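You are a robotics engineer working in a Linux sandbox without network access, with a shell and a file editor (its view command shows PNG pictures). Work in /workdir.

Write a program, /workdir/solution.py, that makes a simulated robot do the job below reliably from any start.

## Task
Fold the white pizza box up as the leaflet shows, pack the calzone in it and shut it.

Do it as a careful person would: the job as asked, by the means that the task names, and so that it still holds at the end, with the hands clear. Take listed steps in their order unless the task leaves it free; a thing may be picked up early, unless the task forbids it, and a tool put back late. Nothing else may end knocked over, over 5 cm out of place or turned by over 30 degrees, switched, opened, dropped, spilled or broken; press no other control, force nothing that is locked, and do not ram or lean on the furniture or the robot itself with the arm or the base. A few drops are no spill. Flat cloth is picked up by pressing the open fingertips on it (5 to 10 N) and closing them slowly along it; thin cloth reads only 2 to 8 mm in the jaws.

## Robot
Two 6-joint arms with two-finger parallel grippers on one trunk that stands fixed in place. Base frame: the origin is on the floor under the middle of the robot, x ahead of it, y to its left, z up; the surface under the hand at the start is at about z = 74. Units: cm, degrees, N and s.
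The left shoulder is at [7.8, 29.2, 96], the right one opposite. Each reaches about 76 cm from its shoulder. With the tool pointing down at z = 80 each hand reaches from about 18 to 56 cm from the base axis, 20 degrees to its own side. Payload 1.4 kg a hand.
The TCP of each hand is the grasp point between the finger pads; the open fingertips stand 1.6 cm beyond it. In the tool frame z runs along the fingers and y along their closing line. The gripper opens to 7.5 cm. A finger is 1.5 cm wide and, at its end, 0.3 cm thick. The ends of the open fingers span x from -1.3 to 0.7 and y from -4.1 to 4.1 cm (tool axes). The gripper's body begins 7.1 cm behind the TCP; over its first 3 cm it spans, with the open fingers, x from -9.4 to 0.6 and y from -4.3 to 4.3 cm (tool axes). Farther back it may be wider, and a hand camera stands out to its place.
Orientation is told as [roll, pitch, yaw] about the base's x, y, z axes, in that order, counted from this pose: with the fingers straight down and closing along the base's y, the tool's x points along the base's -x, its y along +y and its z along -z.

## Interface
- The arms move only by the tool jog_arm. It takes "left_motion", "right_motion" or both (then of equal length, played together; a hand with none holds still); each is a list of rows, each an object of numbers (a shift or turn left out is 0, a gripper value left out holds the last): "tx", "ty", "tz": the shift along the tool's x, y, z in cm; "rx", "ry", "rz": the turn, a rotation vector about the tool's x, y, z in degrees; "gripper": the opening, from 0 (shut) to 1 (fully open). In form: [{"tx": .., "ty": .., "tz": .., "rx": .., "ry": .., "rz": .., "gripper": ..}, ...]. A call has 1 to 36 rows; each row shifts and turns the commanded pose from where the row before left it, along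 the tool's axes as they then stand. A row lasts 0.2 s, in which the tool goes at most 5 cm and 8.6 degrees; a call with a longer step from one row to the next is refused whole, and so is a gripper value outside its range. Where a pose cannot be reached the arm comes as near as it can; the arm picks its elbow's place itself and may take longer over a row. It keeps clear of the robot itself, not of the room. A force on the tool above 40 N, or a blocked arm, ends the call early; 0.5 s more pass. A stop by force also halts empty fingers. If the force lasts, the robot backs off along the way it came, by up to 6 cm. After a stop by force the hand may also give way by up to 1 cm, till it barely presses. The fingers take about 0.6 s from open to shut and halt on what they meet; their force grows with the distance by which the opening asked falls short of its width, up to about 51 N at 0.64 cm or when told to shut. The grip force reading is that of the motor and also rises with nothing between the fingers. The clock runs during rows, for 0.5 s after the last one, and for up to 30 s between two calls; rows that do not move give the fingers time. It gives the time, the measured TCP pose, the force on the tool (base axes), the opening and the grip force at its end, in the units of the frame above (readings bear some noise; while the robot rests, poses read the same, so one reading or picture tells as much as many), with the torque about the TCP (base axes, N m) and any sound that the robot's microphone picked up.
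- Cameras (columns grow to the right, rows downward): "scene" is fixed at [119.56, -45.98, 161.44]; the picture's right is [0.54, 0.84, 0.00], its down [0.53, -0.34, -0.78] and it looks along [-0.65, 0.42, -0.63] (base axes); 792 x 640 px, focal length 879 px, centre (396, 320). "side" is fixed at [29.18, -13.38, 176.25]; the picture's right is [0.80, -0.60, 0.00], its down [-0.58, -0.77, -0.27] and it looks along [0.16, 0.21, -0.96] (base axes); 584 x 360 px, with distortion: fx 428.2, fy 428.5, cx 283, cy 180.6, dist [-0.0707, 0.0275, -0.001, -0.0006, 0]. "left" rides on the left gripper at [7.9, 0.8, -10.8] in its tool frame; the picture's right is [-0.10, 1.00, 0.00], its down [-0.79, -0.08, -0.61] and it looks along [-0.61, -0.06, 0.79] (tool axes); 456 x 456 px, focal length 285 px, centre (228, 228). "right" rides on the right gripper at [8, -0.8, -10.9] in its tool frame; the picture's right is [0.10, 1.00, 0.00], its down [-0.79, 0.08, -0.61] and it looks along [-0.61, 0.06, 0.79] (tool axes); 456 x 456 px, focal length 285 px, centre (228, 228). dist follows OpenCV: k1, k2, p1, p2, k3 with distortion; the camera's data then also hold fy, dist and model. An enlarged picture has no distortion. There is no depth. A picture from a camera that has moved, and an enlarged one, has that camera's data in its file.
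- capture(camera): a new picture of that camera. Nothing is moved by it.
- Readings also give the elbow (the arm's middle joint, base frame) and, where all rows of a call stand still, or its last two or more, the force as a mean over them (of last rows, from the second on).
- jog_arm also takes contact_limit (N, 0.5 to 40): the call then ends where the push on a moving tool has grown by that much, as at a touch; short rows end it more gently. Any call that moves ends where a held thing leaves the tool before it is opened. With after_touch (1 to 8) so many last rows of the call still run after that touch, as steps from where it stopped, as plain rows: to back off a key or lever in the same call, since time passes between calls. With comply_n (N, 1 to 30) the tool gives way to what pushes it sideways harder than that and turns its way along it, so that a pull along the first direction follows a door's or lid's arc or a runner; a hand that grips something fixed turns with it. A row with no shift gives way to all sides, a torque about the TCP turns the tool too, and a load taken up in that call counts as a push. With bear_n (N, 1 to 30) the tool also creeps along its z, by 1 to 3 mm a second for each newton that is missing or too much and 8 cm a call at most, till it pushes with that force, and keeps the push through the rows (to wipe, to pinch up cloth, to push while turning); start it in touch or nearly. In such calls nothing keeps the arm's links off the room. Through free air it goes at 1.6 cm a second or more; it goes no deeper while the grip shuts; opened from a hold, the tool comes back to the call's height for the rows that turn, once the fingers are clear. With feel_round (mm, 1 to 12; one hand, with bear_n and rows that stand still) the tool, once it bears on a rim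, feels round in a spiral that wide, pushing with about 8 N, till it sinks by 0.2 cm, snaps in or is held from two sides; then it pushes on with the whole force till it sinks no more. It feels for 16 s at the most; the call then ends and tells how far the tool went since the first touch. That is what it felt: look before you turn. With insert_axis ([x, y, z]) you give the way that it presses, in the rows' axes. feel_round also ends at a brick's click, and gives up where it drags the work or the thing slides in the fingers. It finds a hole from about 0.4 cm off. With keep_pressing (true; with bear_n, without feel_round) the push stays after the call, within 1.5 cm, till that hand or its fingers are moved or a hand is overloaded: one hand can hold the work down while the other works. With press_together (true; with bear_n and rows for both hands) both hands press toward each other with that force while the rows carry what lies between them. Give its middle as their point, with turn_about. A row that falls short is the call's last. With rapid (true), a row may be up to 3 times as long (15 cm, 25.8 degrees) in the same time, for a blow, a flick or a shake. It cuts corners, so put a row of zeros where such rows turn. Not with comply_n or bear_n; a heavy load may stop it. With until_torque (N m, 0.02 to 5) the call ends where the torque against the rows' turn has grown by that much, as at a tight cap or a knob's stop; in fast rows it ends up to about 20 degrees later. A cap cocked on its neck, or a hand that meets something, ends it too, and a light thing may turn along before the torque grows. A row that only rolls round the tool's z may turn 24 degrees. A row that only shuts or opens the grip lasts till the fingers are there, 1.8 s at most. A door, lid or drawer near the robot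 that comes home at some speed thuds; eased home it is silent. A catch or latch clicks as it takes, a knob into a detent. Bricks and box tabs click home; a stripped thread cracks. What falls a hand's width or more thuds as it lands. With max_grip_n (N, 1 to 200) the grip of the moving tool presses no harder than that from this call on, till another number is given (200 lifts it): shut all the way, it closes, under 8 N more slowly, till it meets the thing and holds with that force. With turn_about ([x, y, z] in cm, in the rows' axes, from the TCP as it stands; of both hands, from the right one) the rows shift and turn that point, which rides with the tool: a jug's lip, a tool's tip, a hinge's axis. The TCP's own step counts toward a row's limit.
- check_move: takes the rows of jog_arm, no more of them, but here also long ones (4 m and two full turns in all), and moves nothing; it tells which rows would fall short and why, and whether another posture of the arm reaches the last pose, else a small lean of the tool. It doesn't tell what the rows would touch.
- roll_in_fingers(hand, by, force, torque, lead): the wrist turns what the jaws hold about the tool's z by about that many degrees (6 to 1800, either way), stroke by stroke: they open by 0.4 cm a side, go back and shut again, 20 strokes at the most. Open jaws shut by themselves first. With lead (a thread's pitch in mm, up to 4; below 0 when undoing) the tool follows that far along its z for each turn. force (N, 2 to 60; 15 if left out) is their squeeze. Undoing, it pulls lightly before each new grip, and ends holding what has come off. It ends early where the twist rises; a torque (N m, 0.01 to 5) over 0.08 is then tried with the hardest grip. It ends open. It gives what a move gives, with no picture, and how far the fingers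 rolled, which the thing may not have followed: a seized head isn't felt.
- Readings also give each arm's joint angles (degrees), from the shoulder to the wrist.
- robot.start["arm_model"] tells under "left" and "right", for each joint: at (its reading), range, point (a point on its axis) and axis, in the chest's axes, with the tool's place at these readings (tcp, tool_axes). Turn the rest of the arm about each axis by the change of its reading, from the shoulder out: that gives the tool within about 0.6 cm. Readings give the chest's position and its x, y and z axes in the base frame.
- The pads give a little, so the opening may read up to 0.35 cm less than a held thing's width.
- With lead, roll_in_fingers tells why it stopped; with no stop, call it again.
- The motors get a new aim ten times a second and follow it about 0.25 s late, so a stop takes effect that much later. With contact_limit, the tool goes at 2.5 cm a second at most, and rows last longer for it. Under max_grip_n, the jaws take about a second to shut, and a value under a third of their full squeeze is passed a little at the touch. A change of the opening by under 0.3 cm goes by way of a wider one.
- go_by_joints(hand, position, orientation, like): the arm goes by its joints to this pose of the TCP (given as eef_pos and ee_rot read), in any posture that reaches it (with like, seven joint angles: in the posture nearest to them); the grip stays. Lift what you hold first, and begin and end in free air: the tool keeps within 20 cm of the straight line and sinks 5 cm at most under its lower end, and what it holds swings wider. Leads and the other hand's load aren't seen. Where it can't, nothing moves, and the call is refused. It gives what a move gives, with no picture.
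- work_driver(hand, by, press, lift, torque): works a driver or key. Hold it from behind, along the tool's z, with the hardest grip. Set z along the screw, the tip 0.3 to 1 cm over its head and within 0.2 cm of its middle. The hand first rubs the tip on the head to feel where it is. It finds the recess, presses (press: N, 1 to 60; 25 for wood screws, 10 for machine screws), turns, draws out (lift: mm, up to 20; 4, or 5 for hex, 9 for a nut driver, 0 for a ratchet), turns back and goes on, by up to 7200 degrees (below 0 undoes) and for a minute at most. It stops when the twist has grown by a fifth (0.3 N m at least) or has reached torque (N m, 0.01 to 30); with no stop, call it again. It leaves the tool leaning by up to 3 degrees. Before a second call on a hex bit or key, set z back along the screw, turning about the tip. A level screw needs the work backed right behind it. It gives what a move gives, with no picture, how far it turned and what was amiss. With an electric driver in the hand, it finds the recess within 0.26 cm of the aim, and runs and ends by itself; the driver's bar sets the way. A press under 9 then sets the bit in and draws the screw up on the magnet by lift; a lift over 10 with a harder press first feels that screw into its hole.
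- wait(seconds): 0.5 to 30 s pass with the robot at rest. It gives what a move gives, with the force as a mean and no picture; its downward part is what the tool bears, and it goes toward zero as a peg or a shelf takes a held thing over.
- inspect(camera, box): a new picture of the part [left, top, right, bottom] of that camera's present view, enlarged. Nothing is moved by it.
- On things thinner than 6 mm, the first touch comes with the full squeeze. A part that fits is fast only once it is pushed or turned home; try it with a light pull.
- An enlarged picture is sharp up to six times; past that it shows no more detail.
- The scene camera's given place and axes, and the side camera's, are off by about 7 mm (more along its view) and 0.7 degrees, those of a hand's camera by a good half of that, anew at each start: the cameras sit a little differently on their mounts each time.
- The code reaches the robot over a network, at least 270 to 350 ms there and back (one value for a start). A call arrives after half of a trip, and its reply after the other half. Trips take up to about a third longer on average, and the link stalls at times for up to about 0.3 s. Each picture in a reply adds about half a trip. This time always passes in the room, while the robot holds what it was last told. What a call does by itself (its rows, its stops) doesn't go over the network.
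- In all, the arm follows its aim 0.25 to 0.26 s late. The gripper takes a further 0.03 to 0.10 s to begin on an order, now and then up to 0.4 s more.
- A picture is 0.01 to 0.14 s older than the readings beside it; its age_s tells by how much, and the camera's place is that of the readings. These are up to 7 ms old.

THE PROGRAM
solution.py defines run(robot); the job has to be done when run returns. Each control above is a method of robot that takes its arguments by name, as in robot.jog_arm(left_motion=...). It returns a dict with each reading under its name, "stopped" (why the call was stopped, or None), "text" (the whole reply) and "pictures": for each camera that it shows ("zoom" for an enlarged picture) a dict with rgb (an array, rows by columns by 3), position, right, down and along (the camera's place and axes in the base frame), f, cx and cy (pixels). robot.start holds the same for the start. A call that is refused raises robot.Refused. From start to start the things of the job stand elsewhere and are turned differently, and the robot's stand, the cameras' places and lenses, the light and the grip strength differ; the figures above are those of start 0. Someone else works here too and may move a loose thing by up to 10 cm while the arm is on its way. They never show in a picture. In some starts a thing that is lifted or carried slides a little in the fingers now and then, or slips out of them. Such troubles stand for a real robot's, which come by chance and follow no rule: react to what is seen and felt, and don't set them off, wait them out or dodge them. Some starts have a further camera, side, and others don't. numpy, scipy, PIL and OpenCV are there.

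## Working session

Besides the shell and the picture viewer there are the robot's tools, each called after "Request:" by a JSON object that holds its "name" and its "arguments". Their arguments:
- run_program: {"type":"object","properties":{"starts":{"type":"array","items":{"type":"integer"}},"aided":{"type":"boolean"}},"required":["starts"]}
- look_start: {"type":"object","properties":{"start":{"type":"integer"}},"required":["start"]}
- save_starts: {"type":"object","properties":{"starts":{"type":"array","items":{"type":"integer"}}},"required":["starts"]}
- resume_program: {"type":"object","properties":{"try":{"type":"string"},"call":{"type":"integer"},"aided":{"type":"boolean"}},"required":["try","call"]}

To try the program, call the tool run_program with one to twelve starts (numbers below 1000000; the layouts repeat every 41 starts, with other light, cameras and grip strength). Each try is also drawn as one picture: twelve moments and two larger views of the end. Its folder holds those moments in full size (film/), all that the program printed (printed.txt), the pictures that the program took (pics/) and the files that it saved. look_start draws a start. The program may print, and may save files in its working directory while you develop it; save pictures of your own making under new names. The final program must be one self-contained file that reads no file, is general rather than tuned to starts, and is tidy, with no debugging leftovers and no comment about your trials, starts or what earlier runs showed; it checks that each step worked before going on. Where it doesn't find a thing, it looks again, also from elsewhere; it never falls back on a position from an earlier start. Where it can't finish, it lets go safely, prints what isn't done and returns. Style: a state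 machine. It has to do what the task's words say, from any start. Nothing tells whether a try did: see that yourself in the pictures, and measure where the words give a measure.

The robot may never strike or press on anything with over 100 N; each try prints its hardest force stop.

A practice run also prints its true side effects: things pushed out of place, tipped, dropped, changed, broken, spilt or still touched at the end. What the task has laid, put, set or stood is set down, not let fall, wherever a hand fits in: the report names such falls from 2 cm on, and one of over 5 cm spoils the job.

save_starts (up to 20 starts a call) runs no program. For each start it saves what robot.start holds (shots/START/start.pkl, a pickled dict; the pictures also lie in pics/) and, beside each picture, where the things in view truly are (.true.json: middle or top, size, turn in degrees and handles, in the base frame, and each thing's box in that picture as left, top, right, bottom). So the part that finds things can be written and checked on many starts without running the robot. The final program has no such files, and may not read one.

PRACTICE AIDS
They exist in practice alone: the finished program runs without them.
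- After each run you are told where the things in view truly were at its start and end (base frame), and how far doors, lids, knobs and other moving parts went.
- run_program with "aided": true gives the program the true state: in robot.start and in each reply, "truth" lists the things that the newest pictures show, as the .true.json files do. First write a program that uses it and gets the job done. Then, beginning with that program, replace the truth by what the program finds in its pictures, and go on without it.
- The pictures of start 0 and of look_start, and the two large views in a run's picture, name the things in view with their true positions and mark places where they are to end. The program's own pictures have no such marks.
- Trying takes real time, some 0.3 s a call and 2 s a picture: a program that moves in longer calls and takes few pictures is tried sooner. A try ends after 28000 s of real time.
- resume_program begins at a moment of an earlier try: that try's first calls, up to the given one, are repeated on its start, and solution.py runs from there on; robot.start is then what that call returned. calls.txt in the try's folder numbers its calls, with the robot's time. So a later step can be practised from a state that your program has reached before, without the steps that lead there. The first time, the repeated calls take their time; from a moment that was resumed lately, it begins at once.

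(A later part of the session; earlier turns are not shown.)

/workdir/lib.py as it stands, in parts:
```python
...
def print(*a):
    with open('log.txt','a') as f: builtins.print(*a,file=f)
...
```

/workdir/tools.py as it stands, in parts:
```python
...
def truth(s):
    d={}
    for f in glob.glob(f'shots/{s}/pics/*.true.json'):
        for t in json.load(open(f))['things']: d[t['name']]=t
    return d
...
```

```bash
cd /workdir; ./lg
```

```text
/workdir/runs/017_start22
down #4 r tip(-6.12 0.13 0.27) cmd(-7.0 0.0 -2.0) F(-6 -1 15) g0.0 box(0.8 0.2 0.1),45.0,0 rs=23.8
arc #7 l tip(12.42 -0.28 3.36) cmd(10.8 -0.0 3.9) F(2 4 -1) g0.0 box(0.8 0.2 0.3),45.0,1 rs=55.1 ls=1.2
top90 #9 l tip(10.68 -0.33 4.24) cmd(9.0 0.0 4.5) F(5 -3 -1) g0.0 box(0.8 0.2 0.3),45.0,1 rs=76.6 ls=1.2
off #11 l tip(12.92 -0.26 3.12) cmd(12.2 0.0 2.6) F(-0 3 0) g0.0 box(0.8 0.2 0.1),45.0,0 rs=50.6 ls=1.3
top90 #13 l tip(10.55 -0.34 4.40) cmd(9.0 0.0 4.5) F(5 -1 -1) g0.0 box(0.8 0.2 0.1),45.0,0 rs=79.0 ls=1.3
[ 4.04 -1.8  -0.46]
held #14 l tip(10.50 -0.34 4.42) cmd(9.0 0.0 4.5) F(4 -2 -1) g0.0 box(0.8 0.2 0.1),45.0,0 rs=79.8 ls=1.3
off #16 l tip(12.73 -0.28 3.33) cmd(12.2 0.0 2.6) F(0 2 1) g0.0 box(0.8 0.2 0.1),45.0,0 rs=54.2 ls=1.3
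top90 #18 l tip(10.35 -0.32 4.45) cmd(9.0 0.0 4.5) F(4 -2 -1) g0.0 box(0.9 0.2 0.1),45.0,0 rs=81.7 ls=1.3
[ 3.65 -1.56 -0.65]
held #19 l tip(10.26 -0.31 4.45) cmd(9.0 0.0 4.5) F(3 -0 -2) g0.0 box(0.9 0.2 0.1),45.0,0 rs=83.4 ls=1.2
off #21 l tip(12.77 -0.27 3.35) cmd(12.2 0.0 2.6) F(-0 3 2) g0.0 box(0.9 0.2 0.1),45.0,0 rs=54.6 ls=1.2
top120 #23 l tip(8.61 -0.37 4.47) cmd(6.8 -0.0 4.1) F(4 1 -1) g0.0 box(0.9 0.2 0.1),45.0,0 rs=103.7 ls=1.2
off #25 l tip(12.55 -0.38 3.72) cmd(12.2 0.0 2.6) F(2 1 3) g0.0 box(0.9 0.2 0.1),45.0,0 rs=60.3 ls=1.2
top150 #27 l tip(6.75 -0.52 3.60) cmd(5.1 0.0 2.6) F(4 -2 2) g0.0 box(1.0 0.3 0.1),45.0,0 rs=131.9 ls=1.2
off #29 l tip(11.92 -0.29 3.16) cmd(12.2 0.0 2.6) F(-1 3 0) g0.0 box(1.0 0.3 0.1),45.0,0 rs=73.3 ls=1.2
top150 #31 l tip(6.67 -0.52 3.44) cmd(5.1 0.0 2.6) F(4 -3 2) g0.0 box(1.0 0.3 0.1),45.0,0 rs=134.5 rbe=-0.6 rfe=-0.6 ls=1.2
[ 4.01 -3.02  1.96]
held #32 l tip(6.67 -0.51 3.44) cmd(5.1 0.0 2.6) F(4 -3 2) g0.0 box(1.0 0.3 0.1),45.0,0 rs=134.7 rbe=-0.9 rfe=-0.9 ls=1.2
off #34 l tip(11.82 -0.24 2.97) cmd(12.2 0.0 2.6) F(-1 2 -0) g0.0 box(1.1 0.2 0.1),45.0,0 rs=80.0 rbe=-0.9 rfe=-0.9 ls=1.2
later #35 l tip(11.85 -0.29 2.96) cmd(12.2 0.0 2.6) F(-0 1 0) g0.0 box(1.1 0.3 0.1),45.0,0 rs=80.0 rbe=-0.9 rfe=-0.9 ls=1.2
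```

```bash
cd /workdir && ls && cat lib.py && cat kin.py
```

```text
__pycache__
a1.py
a2.py
fit22.pkl
kin.py
lg
lib.py
mz.py
pics
runs
shots
solution.py
start0
tools.py
v
vis.py
import numpy as np, cv2, json
from scipy.spatial.transform import Rotation as Rot
from tools import project
import builtins
def print(*a):
    with open('log.txt','a') as f: builtins.print(*a,file=f)
R0=np.diag([-1.,1.,-1.])
def unit(v): v=np.asarray(v,float); return v/np.linalg.norm(v)
def rot(axis,deg): return Rot.from_rotvec(unit(axis)*np.radians(deg)).as_matrix()
def rpy2R(a): return Rot.from_euler('xyz',a,degrees=True).as_matrix()@R0
def R2rpy(R): return Rot.from_matrix(R@R0.T).as_euler('xyz',degrees=True)
def rotvec(R): return np.degrees(Rot.from_matrix(R).as_rotvec())
def frame(z,x=None,y=None):
    z=unit(z)
    if x is not None:
        x=unit(np.asarray(x)-z*np.dot(x,z)); y=np.cross(z,x)
    else:
        y=unit(np.asarray(y)-z*np.dot(y,z)); x=np.cross(y,z)
    return np.stack([x,y,z],1)
class Bot:
    def __init__(s,robot,cmd=None):
        s.robot=robot; s.r=robot.start; s.truth={}
        s.note(robot.start)
        s.cmd={h:s.pose(h) for h in('left','right')}
        if cmd: s.cmd.update(cmd)
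        s.n=0
    def note(s,r):
        if 'left_eef_pos' in r: s.r=r
        for t in r.get('truth') or []: s.truth[t['name'].replace('white pizza box','box').replace('box ','')]=t
    def pose(s,h): return np.array(s.r[h+'_eef_pos'],float),rpy2R(s.r[h+'_ee_rot'])
    def rows(s,h,way,step,turn):
        p,R=s.cmd[h]; out=[]
        for w in way:
            q,Q=np.asarray(w[0],float),w[1]; g=w[2] if len(w)>2 else None
            rv=rotvec(R.T@Q)
            n=max(1,int(np.ceil(max(np.linalg.norm(q-p)/step,np.linalg.norm(rv)/turn)-1e-6)))
            for i in range(n):
                out.append((p+(q-p)*(i+1)/n,R@Rot.from_rotvec(np.radians(rv)*(i+1)/n).as_matrix(),g))
            p,R=q,Q
        return out
    def move(s,step=3,turn=8,hold=0,opts={},**ways):
        paths={h:s.rows(h,w,step,turn) for h,w in ways.items()}
        n=max(len(p) for p in paths.values())+hold
        for h,p in paths.items(): p+= [p[-1]]*(n-len(p))
        for k in range(0,n,36):
            args={}
            for h,path in paths.items():
                p,R=s.cmd[h]; rows=[]
                for q,Q,g in path[k:k+36]:
                    t=R.T@(q-p); rv=rotvec(R.T@Q)
                    row=dict(zip(('tx','ty','tz','rx','ry','rz'),[round(float(v),4) for v in (*t,*rv)]))
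                    if g is not None: row['gripper']=float(g)
                    rows.append(row); p,R=q,Q
                s.cmd[h]=(p,R); args[h+'_motion']=rows
            r=s.robot.jog_arm(**args,**opts); s.note(r); s.n+=1
            extra=[l for l in r['text'].split('\n') if not l.startswith(('time','left_','right_','chest','stops so far')) and 'joints allow' not in l]
            if extra: print('  !!',extra)
            if r['stopped'] or 'out of reach' in r['text']:
                r['stopped']=r['stopped'] or 'reach'; print('  STOP',r['stopped'])
                for h in paths: s.cmd[h]=s.pose(h)
                break
        return s.r
    def show(s,h,tag=''):
        p,R=s.pose(h); c,C=s.cmd[h]
        print(f"{tag} t={s.r['time']} {h} p={p.round(2)} cmd-p={(c-p).round(2)} drot={rotvec(C@R.T).round(1)} F={s.r[h+'_contact_force']} g={s.r[h+'_grip_width']} q={s.r[h+'_joint angles']}")
    def cap(s,cam):
        r=s.robot.capture(camera=cam); s.note(r); s.n+=1; return r['pictures'][cam]
    def zoom(s,cam,P,size):
        c=s.cams[cam]; uv=project(c,np.array(P)); d=np.dot(np.array(P)-c['position'],c['along']); w=size*c['f']/d/2
        H,W=c['rgb'].shape[:2]
        b=[int(max(0,uv[0]-w)),int(max(0,uv[1]-w*H/W)),int(min(W,uv[0]+w)),int(min(H,uv[1]+w*H/W))]
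        r=s.robot.inspect(camera=cam,box=b); s.note(r); s.n+=1; return r['pictures']['zoom']
    def angles(s):
        return {k:t['now'] for k,t in s.truth.items() if 'now' in t and abs(t['now'])>0.5}
np.set_printoptions(suppress=True,precision=2,linewidth=200)
Z=np.array([0,0,1.])
def tcp(tip,R): return np.asarray(tip,float)-1.6*R[:,2]
def W(tip,R,g=None): return (tcp(tip,R),R,g)
class Box:
    def __init__(s,c,yaw):
        s.c=np.array([c[0],c[1],74.0]); s.R=rot(Z,yaw); s.u=s.R[:,0]; s.v=s.R[:,1]; s.yaw=yaw
    def __call__(s,u,v,z=0): return s.c+s.R@np.array([u,v,z])
    def inv(s,p): return s.R.T@(np.asarray(p)-s.c)
def truebox(b): t=b.truth['box']; return Box(t['centre'],t['yaw'])
def tip(b,h): p,R=b.pose(h); return p+1.6*R[:,2]
def rep(b,h,tag,B):
    p,R=b.pose(h); c,C=b.cmd[h]; t=b.truth['box']
    print(f"{tag} #{b.n} {h[0]} tip={B.inv(tip(b,h))} cmd={B.inv(c+1.6*C[:,2])} F={B.R.T@b.r[h+'_contact_force']} g={b.r[h+'_grip_width']} box={B.inv(t['centre'])},{t['yaw']},{t['tilt']}",b.angles())
from kin import *
CAL22={'left':([-0.8,-0.44,-0.02,0.71,-0.18,1.1],[0,0.02,0.09,0.68,0.07,0.79]),'right':([1.25,-4.26,4.09,-5.53,0.61,-1.45],[0,0.24,-0.1,0.22,2.13,0.4])}
class CBot(Bot):
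    """commands and readings in calibrated fingertip poses"""
    def __init__(s,robot,st,cal,cmd=None):
        s.K={h:Kin(st,h) for h in cal}; s.cal=cal; s.cams=st['pictures']
        super().__init__(robot,cmd)
        s.goal={h:s.true(h) for h in cal}
    def q(s,h): return np.array(s.r[h+'_joint angles'])[J6]
    def dq(s,h,q): return np.array(s.cal[h][0])+np.array(s.cal[h][1])*s.K[h].grav(q)
    def true(s,h):
        q=s.q(h); K=s.K[h]; p,R=s.pose(h); p0,R0_,_,_=K.fk(q); p1,R1,_,_=K.fk(q+s.dq(h,q))
        return p1+(p-p0)+1.6*R1[:,2],R1
    def go(s,step=3,turn=7,hold=0,opts={},**ways):
        out={}
        for h,way in ways.items():
            K=s.K[h]; q=s.q(h); p,R=s.goal[h]; path=[]
            for w in way:
                t,Q=np.asarray(w[0],float),w[1]; g=w[2] if len(w)>2 else None
                rv=rotvec(R.T@Q); n=max(1,int(np.ceil(max(np.linalg.norm(tcp(t,Q)-tcp(p,R))/step,np.linalg.norm(rv)/turn)-1e-6)))
                for i in range(1,n+1):
                    Ri=R@Rot.from_rotvec(np.radians(rv)*i/n).as_matrix(); pi=tcp(p+(t-p)*i/n,Ri)
                    q,e=K.ik(pi,Ri,q)
                    if e>.3 and i==n: print('  IK short',h,round(e,1),q)
                    a,A,_,_=K.fk(q); c,C,_,_=K.fk(q-s.dq(h,q))
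                    path.append((pi+c-a,C@A.T@Ri,g))
                p,R=t,Q
            s.goal[h]=(p,R); out[h]=path
        r=s.move(step=4.9,turn=8.5,hold=hold,opts=opts,**out)
        if r['stopped']:
            for h in ways: s.goal[h]=s.true(h)
        return r
def rep(b,h,tag,B):
    p,R=b.true(h); t=b.truth['box']
    f=lambda v,n=1:'('+' '.join(f'{x:.{n}f}' for x in v)+')'
    print(f"{tag} #{b.n} {h[0]} tip{f(B.inv(p),2)} cmd{f(B.inv(b.goal[h][0]))} F{f(B.R.T@b.r[h+'_contact_force'],0)} g{b.r[h+'_grip_width']} box{f(B.inv(t['centre']))},{t['yaw']},{t['tilt']}",' '.join(f"{''.join(w[0] for w in k.split())}={v}" for k,v in b.angles().items()))
def lean(d,deg): return -Z*np.cos(np.radians(deg))+unit(d)*np.sin(np.radians(deg))
def hz(b,h,box=(108,110,348,270)):
    r=b.robot.inspect(camera=h,box=list(box)); b.note(r); b.n+=1; return r['pictures']['zoom']
import pickle
def st22(): return pickle.load(open('/workdir/shots/22/start.pkl','rb'))
def tb(b):
    t=b.truth; c=t['box']['centre']
    if 'lid' in t and 'front wall' in t:
        v=np.array(t['back wall']['pivot'])-np.array(t['front wall']['pivot']); return Box(c,np.degrees(np.arctan2(v[1],v[0]))-90)
    return Box(c,t['box']['yaw'])
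def look(b,cam='scene'):
    b.cap(cam); return tb(b)
def sync(b,h): b.cmd[h]=b.pose(h); b.goal[h]=b.true(h)
import numpy as np
from scipy.spatial.transform import Rotation as Rot
J6=[0,1,3,4,5,6]
def rodr(a,t):
    K=np.array([[0,-a[2],a[1]],[a[2],0,-a[0]],[-a[1],a[0],0]]); return np.eye(3)+np.sin(t)*K+(1-np.cos(t))*K@K
class Kin:
    def __init__(s,st,h):
        m=st['arm_model'][h]; c=np.array(st['chest position'])
        s.q0=np.array(m['at'])[J6]; s.lim=np.array(m['range'])[J6]; s.pt=np.array(m['point'])[J6]+c
        s.ax=np.array(m['axis'])[J6]; s.ax/=np.linalg.norm(s.ax,axis=1,keepdims=True)
        s.p0=np.array(m['tcp'])+c; u,_,v=np.linalg.svd(np.array(m['tool_axes']).T); s.R0=u@v
    def fk(s,q):
        R=np.eye(3); t=np.zeros(3); P=[];A=[]
        for i in range(6):
            p=R@s.pt[i]+t; a=R@s.ax[i]; P.append(p); A.append(a)
            D=rodr(a,np.radians(q[i]-s.q0[i])); R=D@R; t=D@(t-p)+p
        return R@s.p0+t,R@s.R0,np.array(P),np.array(A)
    def grav(s,q):
        p,R,P,A=s.fk(q); g=np.array([0,0,-9.81])/100
        ms=[(1,1.3,(P[1]+P[2])/2),(2,0.9,(P[2]+P[3])/2),(3,0.4,P[4]),(4,0.4,P[5]),(5,0.75,p+R@[-4,0,-11])]
        return np.array([sum(m*np.dot(A[i],np.cross(c-P[i],g)) for j,m,c in ms if j>=i) for i in range(6)])
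    def ik(s,p,R,q):
        q=np.array(q,float)
        for it in range(40):
            c,C,P,A=s.fk(q); e=np.r_[p-c,20*Rot.from_matrix(R@C.T).as_rotvec()]
            if np.abs(e).max()<.005: break
            J=np.vstack([np.cross(A,c-P).T,20*A.T])
            d=np.degrees(J.T@np.linalg.solve(J@J.T+np.eye(6)*.5,e)); d*=min(1,20/np.abs(d).max())
            q=np.clip(q+d,s.lim[:,0],s.lim[:,1])
        return q,np.linalg.norm(e)
```

```bash
cd /workdir && cat vis.py && cat tools.py && cat solution.py && cat mz.py lg && cat a2.py
```

```text
import numpy as np, cv2
from scipy.spatial.transform import Rotation as Rot
from tools import project
HALF=[(0,-20.37),(3.0,-20.37),(3.25,-20.7),(6.3,-20.7),(6.55,-20.37),(8.13,-20.37),(8.42,-14.6),(8.82,-14.6),None,
      (9.05,-14.85),(12.85,-14.85),(13.83,-12.85),(13.83,-8.9),(13.98,-8.9),(13.98,8.9),(13.83,8.9),(13.83,12.7),(12.85,14.7),(9.0,14.7),None,
      (9.03,15.15),(10.07,15.83),(11.03,16.94),(11.9,18.4),(12.74,19.95),(12.74,29.4),(8.3,31.2),(8.3,31.85),(7.7,31.85),(6.56,36.25),(0,36.25)]
def outline(step=0.4):
    P=[];N=[]
    for a,b in zip(HALF,HALF[1:]):
        if a is None or b is None: continue
        a,b=np.array(a,float),np.array(b,float); L=np.linalg.norm(b-a)
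        if L<0.9: continue
        n=int(L/step); t=(b-a)/L
        for s in (np.arange(n)+.5)/n*(L-.4)+.2:
            for m in (1,-1):
                p=a+t*s; P.append([p[0]*m,p[1],0.3]); N.append([t[1]*m,-t[0],0])
    return np.array(P),np.array(N)
OP,ON=outline()
def camR(c): return np.stack([c['right'],c['down'],c['along']],1)
def withpose(c,p,R): return {**c,'position':p,'right':R[:,0],'down':R[:,1],'along':R[:,2]}
def feature(rgb,sig=0.7):
    im=cv2.GaussianBlur(rgb.astype(np.float32),(0,0),sig)
    return im
def sample(im,uv):
    uv=uv.astype(np.float32)
    return cv2.remap(im,uv[...,0]-.5,uv[...,1]-.5,cv2.INTER_LINEAR,borderMode=cv2.BORDER_REPLICATE)
def grip_mask(rgb):
    im=cv2.GaussianBlur(rgb.astype(np.float32),(0,0),1.5)
    ref=np.median(im[-60:-10,170:290].reshape(-1,3),0)
    lg=np.log(im+4)-np.log(ref+4)
    m=(np.abs(lg[...,2]-lg[...,0])<0.17)&(lg[...,1]<0.45)|(lg[...,1]<-0.4)
    m=cv2.morphologyEx(m.astype(np.uint8),cv2.MORPH_OPEN,np.ones((5,5)))
    n,l=cv2.connectedComponents(m)
    m=np.isin(l,np.unique(l[-30:,150:300])[np.unique(l[-30:,150:300])>0])
    m[:170]=0
    return cv2.dilate(m.astype(np.uint8),np.ones((9,9)))>0
def search(im,c,P,N,rng,mask=None):
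    uv=project(c,P); T=np.cross(N,[0,0,1.]); t=project(c,P+T*.05)-uv; n=np.stack([t[:,1],-t[:,0]],1)
    n/=np.linalg.norm(n,axis=1,keepdims=True)+1e-9; n*=np.sign(np.sum(n*(project(c,P+N*.05)-uv),1))[:,None]
    s=np.arange(-rng-2,rng+2.01,.5); Q=uv[:,None]+s[None,:,None]*n[:,None]
    H,W=im.shape[:2]
    ok=(uv[:,0]>3)&(uv[:,0]<W-3)&(uv[:,1]>3)&(uv[:,1]<H-3)&((P-c['position'])@c['along']>3)
    b=sample(im[...,2].copy(),Q)
    g=(b[:,:-4]-b[:,4:]); rel=g/(b[:,:-4]+b[:,4:]+10); s=s[2:-2]
    if mask is not None: g=g*(sample(mask.astype(np.float32),Q)[:,2:-2]<.1)
    k=np.argmax((g*np.exp(-.5*(s/(rng*1.2))**2))[:,1:-1],1)+1; i=np.arange(len(k))
    a,m,d=g[i,k-1],g[i,k],g[i,k+1]
    off=s[k]+.5*np.clip(.5*(a-d)/np.minimum(a-2*m+d,-1e-6),-1,1)
    ok&=(rel[i,k]>0.07)&(m>=a)&(m>=d)&(a>0)&(d>0)
    return uv+n*off[:,None],n,ok
def fitcam(c,B,mask=None,dbg=None):
    im=feature(c['rgb']); P=B.c+OP@B.R.T; N=ON@B.R.T
    p,R=np.array(c['position'],float),camR(c)
    lb=np.log(cv2.GaussianBlur(im[...,2],(0,0),2)+8); gx,gy=cv2.Sobel(lb,cv2.CV_32F,1,0),cv2.Sobel(lb,cv2.CV_32F,0,1)
    mag=np.hypot(gx,gy)+0.3; gx/=mag; gy/=mag
    if mask is not None: gx[mask]=0; gy[mask]=0
    best=(-1e9,); H,W=lb.shape; M=44
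    gx,gy=[cv2.copyMakeBorder(g,M*2,M*2,M*2,M*2,cv2.BORDER_CONSTANT,value=0) for g in (gx,gy)]
    for roll in (-6,-4,-2,0,2,4,6):
        Rr=R@Rot.from_rotvec([0,0,np.radians(roll)]).as_matrix(); cc=withpose(c,p,Rr)
        uv=project(cc,P); t=project(cc,P+np.cross(N,[0,0,1.])*.05)-uv; n=np.stack([t[:,1],-t[:,0]],1); n/=np.linalg.norm(n,axis=1,keepdims=True)+1e-9
        n*=np.sign(np.sum(n*(project(cc,P+N*.05)-uv),1))[:,None]
        ok=(uv[:,0]>-M+1)&(uv[:,0]<W+M-1)&(uv[:,1]>-M+1)&(uv[:,1]<H+M-1)
        S=np.zeros((2*M+1,2*M+1),np.float32)
        for (x,y),(a,b) in zip(uv[ok].astype(int)+M,n[ok]):
            S-=gx[y:y+2*M+1,x:x+2*M+1]*a+gy[y:y+2*M+1,x:x+2*M+1]*b
        y,x=np.unravel_index(S.argmax(),S.shape)
        if S.max()>best[0]: best=(S.max(),Rr@Rot.from_rotvec(np.array([y-M,-(x-M),0])/c['f']*.85).as_matrix())
    R=best[1]; p0=p.copy()
    for rng in (14,10,7,5,3,2,2):
        q,n,ok=search(im,withpose(c,p,R),P,N,rng,mask)
        for it in range(3):
            f=lambda x:np.sum((project(withpose(c,p+x[:3],R@Rot.from_rotvec(x[3:]).as_matrix()),P[ok])-q[ok])*n[ok],1)
            r=f(np.zeros(6)); J=np.stack([(f(e*1e-4)-r)/1e-4 for e in np.eye(6)],1)
            w=1/(1+(r/(rng*.25))**2)
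            A=J.T@(J*w[:,None]); g=J.T@(w*r); pr=rng**2*.5
            A[:3,:3]+=np.eye(3)*pr; g[:3]+=(p-p0)*pr; A[3:,3:]+=np.eye(3)
            x=-np.linalg.solve(A,g); p=p+x[:3]; R=R@Rot.from_rotvec(x[3:]).as_matrix()
    inl=np.abs(r)<1
    if dbg is not None:
        v=c['rgb'][...,::-1].copy()
        if mask is not None: v[mask]//=2
        for a in project(c,P): cv2.circle(v,tuple(a.astype(int).clip(-9999,9999).tolist()),1,(255,0,0),-1)
        for a,o in zip(q[ok],inl): cv2.circle(v,tuple(a.astype(int).tolist()),1,(0,255,0) if o else (0,0,255),-1)
        dbg.append(v)
    return p,R,inl.sum(),np.sqrt(np.mean(r[inl]**2)),A,(np.flatnonzero(ok)[inl],q[ok][inl],n[ok][inl])
import json, pickle, numpy as np, cv2, glob, os
from PIL import Image
def montage(files, out, cols=3, scale=1.0, labels=None):
    ims=[cv2.imread(f) if isinstance(f,str) else f for f in files]
    ims=[cv2.resize(i,None,fx=scale,fy=scale,interpolation=cv2.INTER_AREA if scale<1 else cv2.INTER_CUBIC) for i in ims]
    h=max(i.shape[0] for i in ims); w=max(i.shape[1] for i in ims)
    rows=(len(ims)+cols-1)//cols
    M=np.zeros((rows*h,cols*w,3),np.uint8)
    for k,i in enumerate(ims):
        r,c=divmod(k,cols); M[r*h:r*h+i.shape[0],c*w:c*w+i.shape[1]]=i
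        if labels: cv2.putText(M,str(labels[k]),(c*w+4,r*h+18),0,0.6,(0,255,255),2)
    cv2.imwrite(out,M)
def truth(s):
    d={}
    for f in glob.glob(f'shots/{s}/pics/*.true.json'):
        for t in json.load(open(f))['things']: d[t['name']]=t
    return d
def project(cam,P):
    P=np.asarray(P,float)-np.asarray(cam['position'])
    x=P@np.asarray(cam['right']);y=P@np.asarray(cam['down']);z=P@np.asarray(cam['along'])
    z=np.where(z<1e-3,1e-3,z)
    x=x/z;y=y/z
    if cam.get('dist') is not None:
        k1,k2,p1,p2,k3=cam['dist'];r2=np.minimum(x*x+y*y,4)
        k=1+k1*r2+k2*r2*r2+k3*r2**3
        x,y=x*k+2*p1*x*y+p2*(r2+2*x*x),y*k+p1*(r2+2*y*y)+2*p2*x*y
    return np.stack([cam['f']*x+cam['cx'],cam.get('fy',cam['f'])*y+cam['cy']],-1)
def topview(cam,z=74.2,x0=-10,x1=100,y0=-50,y1=70,s=5):
    xs=x1-np.arange(int((x1-x0)*s))/s; ys=y1-np.arange(int((y1-y0)*s))/s
    X,Y=np.meshgrid(xs,ys,indexing='ij')
    uv=project(cam,np.stack([X,Y,np.full_like(X,z)],-1)).astype(np.float32)
    return cv2.remap(cam['rgb'][...,::-1].copy(),uv[...,0]-.5,uv[...,1]-.5,cv2.INTER_LINEAR)
def loadpic(f):
    c=json.load(open(f[:-4]+'.json')); c['rgb']=cv2.imread(f)[...,::-1].copy(); return c
def boxview(cam,B,u0=-17,u1=17,v0=-24,v1=18,s=30,z=0.3,grid=True):
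    us=u0+(np.arange(int((u1-u0)*s))+.5)/s; vs=v1-(np.arange(int((v1-v0)*s))+.5)/s
    V,U=np.meshgrid(vs,us,indexing='ij')
    P=B.c+np.stack([U,V,np.full_like(U,z)],-1)@B.R.T
    uv=project(cam,P).astype(np.float32)
    im=cv2.remap(cam['rgb'][...,::-1].copy(),uv[...,0]-.5,uv[...,1]-.5,cv2.INTER_CUBIC)
    if grid:
        for u in range(int(u0)+1,int(u1)):
            for v in range(int(v0)+1,int(v1)):
                cv2.circle(im,(int((u-u0)*s),int((v1-v)*s)),2 if u%5==0 and v%5==0 else 1,(255,0,0),-1)
    return im
from sys import path; path.insert(0,'/workdir')
from lib import *
def run(robot):
    b=CBot(robot,st22(),CAL22); B=look(b)
    RR=frame(lean(B.u,15),x=B.v)
    R=frame(lean(-B.u,10),x=B.v)
    b.go(left=[(B(15,0,8),R,0)],opts=dict(max_grip_n=200))
    b.go(right=[(B(-7,0,8),RR,0)])
    b.go(right=[(B(-7,0,-2),RR)],step=1); rep(b,'right','down',B)
    b.go(left=[(B(15,0,0.3),R,0)])
    def arc(a,r=4.3,o=0.4): a=np.radians(a); return B(8.65+r*np.cos(a)+o*np.sin(a),0,.15+r*np.sin(a)-o*np.cos(a))
    b.go(left=[(B(12.8,0,0.4),R)]+[(arc(a),R) for a in range(25,70,10)],step=.7); b.cap('side'); rep(b,'left','arc',B)
    for top,hold in ((90,0),(90,10),(90,30),(120,0),(150,0),(150,10)):
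        Q=R if top<100 else frame(lean(B.u,0),x=B.v)
        b.go(left=[(arc(a),Q) for a in range(70,top+1,10)],step=.7,hold=3)
        b.zoom('side',B(10,0,3),30); rep(b,'left',f'top{top}',B)
        if hold: b.note(robot.wait(seconds=hold)); print(B.R.T@b.r['left_mean force']); b.zoom('side',B(10,0,3),30); rep(b,'left','held',B)
        b.go(left=[(arc(a),Q) for a in range(top,39,-10)],step=1,hold=3); b.zoom('side',B(10,0,3),30); rep(b,'left','off',B)
    b.note(robot.wait(seconds=20)); b.zoom('side',B(10,0,3),30); rep(b,'left','later',B)
import sys
from tools import *
d=sorted(glob.glob('runs/*'))[-1] if sys.argv[1]=='-' else glob.glob(f'runs/{sys.argv[1]}*')[0]
pat=sys.argv[2]; f=sorted(glob.glob(f'{d}/pics/*{pat}*.png')); f=[x for x in f if '/000_' not in x]
sel=eval('f['+sys.argv[3]+']') if len(sys.argv)>3 and ':' in sys.argv[3] else [f[int(i)] for i in sys.argv[3].split(',')] if len(sys.argv)>3 else f
cols=int(sys.argv[4]) if len(sys.argv)>4 else 3; sc=float(sys.argv[5]) if len(sys.argv)>5 else 0.6
montage(sel,'v/m.png',min(cols,len(sel)),sc,[os.path.basename(x)[:-4] for x in sel]); print(d,len(f))
#!/bin/bash
d=$(ls -d /workdir/runs/* | tail -${1:-1} | head -1); echo $d; cut -c1-220 $d/log.txt
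from tools import *; from lib import *; from vis import *; from kin import *
from scipy.optimize import least_squares
st,out=pickle.load(open('fit22.pkl','rb'))
B=Box([38.5,2.6],47.7); P=B.c+OP@B.R.T
for h in ('left','right'):
    K=Kin(st,h); D=[o for o in out if o[0]==h]
    qs=[np.array(o[2][h+'_joint angles'])[J6] for o in D]
    print('fk err',np.abs([K.fk(q)[0]-o[2][h+'_eef_pos'] for q,o in zip(qs,D)]).max(0))
    G=[K.grav(q) for q in qs]
    dirs=[np.sign(q-p) for q,p in zip(qs,[K.q0]+qs)]
    def cam(x,k,mode):
        o=D[k]; q=qs[k]; dq=x[:6].copy()
        if mode>=1: dq=dq+x[12:18]*G[k]
        if mode>=2: dq=dq+x[18:24]*np.tanh(G[k]/.05)
        if mode>=3: dq=dq+x[24:30]*dirs[k]
        if mode>=4: dq=dq+x[30:36]*(q-[40,40,90,50,90,0])/100
        p0,R0,_,_=K.fk(q); p1,R1,_,_=K.fk(q+dq)
        pc=R0.T@(o[1]['position']-p0)+x[6:9]; Rc=R0.T@camR(o[1])@Rot.from_rotvec(np.radians(x[9:12])).as_matrix()
        return p1+R1@pc,R1@Rc
    for mode in range(5):
        def f(x):
            r=[]
            for k,o in enumerate(D):
                p,R=cam(x,k,mode); L=np.linalg.cholesky(o[6]).T
                r+=list(L@np.r_[p-o[3],Rot.from_matrix(o[4].T@R).as_rotvec()]/np.sqrt(o[5]))
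            return np.r_[r,x[:6]*.02,x[6:9]*.5,x[9:12]*.5,x[12:]*.3]
        s=least_squares(f,np.zeros(36)); x=s.x
        e=[]
        for k,o in enumerate(D):
            p,R=cam(x,k,mode); t=camR(o[1]).T@(np.array(o[2][h+'_eef_pos'])-o[1]['position']); e.append(np.r_[p+R@t-o[3]-o[4]@t,rotvec(R@o[4].T)])
        print(h,mode,'px',np.sqrt(np.sum(s.fun[:-36]**2)/len(D)).round(2),'tip/rot rms',np.std(e,0)); print('  ',x[:12+6*mode])
```

```bash
cd /workdir && ls runs start0/pics v | head -80; python3 -c "
from tools import *
t=truth(22)
for k,v in t.items(): print(k,{a:b for a,b in v.items() if a not in('name','box')})
"
```

```text
runs:
003_start1
004_start22
005_start22
006_start22
007_start9
008_start22
009_start22
010_start22
011_start22
012_start22
013_start22
014_start22
015_start22
016_start22
017_start22

start0/pics:
000_left.json
000_left.png
000_right.json
000_right.png
000_scene.json
000_scene.png
000_side.json
000_side.png

v:
m.png
m0.png
m1.png
white pizza box {'centre': [38.5, 2.6, 74.1], 'size': [17.3, 18.3, 0.3], 'yaw': 48.0, 'tilt': 0, 'foot_top_z': [74.0, 74.3]}
calzone {'centre': [62.6, -18.0, 76.7], 'size': [12.4, 5.5, 3.0], 'yaw': -144.0, 'tilt': 0, 'foot_top_z': [75.2, 78.2]}
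white pizza box inside {'top': [38.4, 2.7, 74.3], 'size': [14.6, 14.6], 'yaw': 48.0}
white pizza box back wall {'centre': [29.8, 10.5, 74.1], 'moves': 'turns', 'axis': [0.67, 0.74, 0.0], 'pivot': [31.8, 8.7, 74.1], 'now': -0.0, 'shut_open': [90.0, 0.0]}
white pizza box right back ear {'centre': [37.4, 18.9, 74.1], 'handles': [[35.5, 20.1, 74.1]], 'moves': 'turns', 'axis': [0.67, 0.74, 0.0], 'pivot': [39.6, 16.9, 74.1], 'now': 0.0, 'shut_open': [90.0, 0.0]}
white pizza box lid {'centre': [21.4, 18.1, 74.1], 'moves': 'turns', 'axis': [0.67, 0.74, 0.0], 'pivot': [27.8, 12.3, 74.1], 'now': 0.0, 'shut_open': [90.0, 0.0]}
white pizza box right lid wing {'centre': [28.1, 26.0, 74.1], 'handles': [[28.2, 28.0, 74.1]], 'moves': 'turns', 'axis': [0.74, -0.67, 0.0], 'pivot': [26.9, 24.2, 74.1], 'now': 0.0, 'shut_open': [90.0, 0.0]}
white pizza box left back ear {'centre': [22.2, 2.1, 74.1], 'handles': [[21.3, 4.4, 74.1]], 'moves': 'turns', 'axis': [0.67, 0.74, 0.0], 'pivot': [24.4, 0.1, 74.1], 'now': 0.0, 'shut_open': [90.0, 0.0]}
white pizza box right side {'centre': [46.1, 11.0, 74.1], 'moves': 'turns', 'axis': [0.74, -0.67, 0.0], 'pivot': [44.3, 9.0, 74.1], 'now': 0.0, 'shut_open': [90.0, 0.0]}
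white pizza box left lid wing {'centre': [14.2, 10.7, 74.1], 'handles': [[12.2, 10.4, 74.1]], 'moves': 'turns', 'axis': [-0.74, 0.67, 0.0], 'pivot': [15.9, 12.1, 74.1], 'now': 0.0, 'shut_open': [90.0, 0.0]}
white pizza box left side {'centre': [30.9, -5.8, 74.1], 'moves': 'turns', 'axis': [-0.74, 0.67, 0.0], 'pivot': [32.7, -3.8, 74.1], 'now': 0.0, 'shut_open': [90.0, 0.0]}
white pizza box left front ear {'centre': [39.6, -13.7, 74.1], 'handles': [[42.0, -14.4, 74.1]], 'moves': 'turns', 'axis': [-0.67, -0.74, 0.0], 'pivot': [37.4, -11.8, 74.1], 'now': -0.0, 'shut_open': [90.0, 0.0]}
white pizza box lid flap {'centre': [13.4, 25.4, 74.1], 'handles': [[12.3, 26.4, 74.1]], 'moves': 'turns', 'axis': [0.67, 0.74, 0.0], 'pivot': [15.0, 23.9, 74.1], 'now': 0.0, 'shut_open': [90.0, 0.0]}
white pizza box front wall {'centre': [47.3, -5.4, 74.1], 'moves': 'turns', 'axis': [-0.67, -0.74, 0.0], 'pivot': [45.3, -3.6, 74.1], 'now': -0.0, 'shut_open': [90.0, 0.0]}
white pizza box right front ear {'centre': [54.8, 3.1, 74.1], 'handles': [[56.2, 1.2, 74.1]], 'moves': 'turns', 'axis': [-0.67, -0.74, 0.0], 'pivot': [52.7, 5.1, 74.1], 'now': -0.0, 'shut_open': [90.0, 0.0]}
white pizza box wall top {'centre': [49.5, -7.4, 74.1], 'moves': 'turns', 'axis': [-0.67, -0.74, 0.0], 'pivot': [49.2, -7.1, 74.1], 'now': -0.0, 'shut_open': [90.0, 0.0]}
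```

View /workdir/start0/pics/000_scene.png

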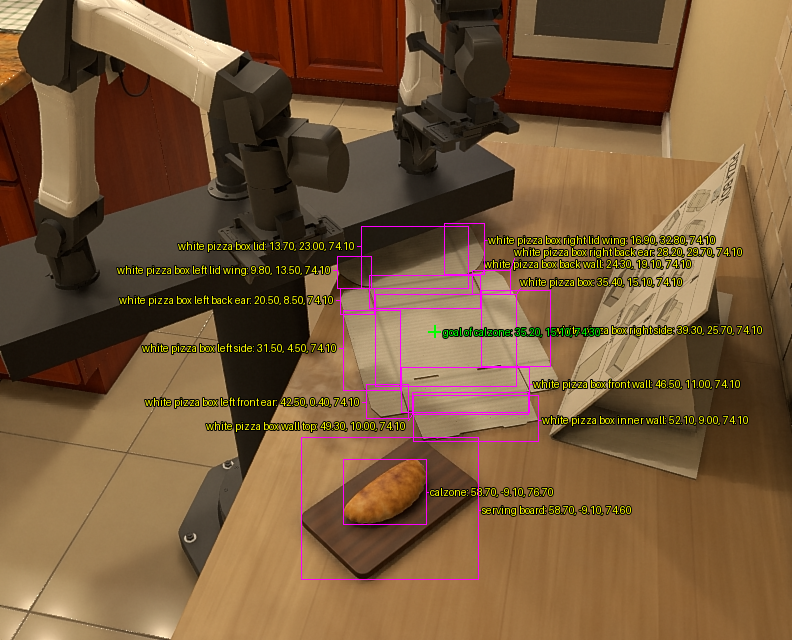

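```bash
cd /workdir && ls runs/003_start1/pics runs/004_start22/pics runs/007_start9/pics | grep png
```

```text
000_left.png
000_right.png
000_scene.png
000_side.png
001_zoom.png
002_zoom.png
003_zoom.png
004_zoom.png
005_zoom.png
006_zoom.png
000_left.png
000_right.png
000_scene.png
000_side.png
010_scene.png
000_left.png
000_right.png
000_scene.png
000_side.png
001_zoom.png
002_zoom.png
003_zoom.png
```

```bash
cd /workdir && python3 mz.py 003 zoom : 3 0.6; cp v/m.png v/m0.png; python3 mz.py 007 zoom : 2 0.9
```

```text
runs/003_start1 6
runs/007_start9 3
```

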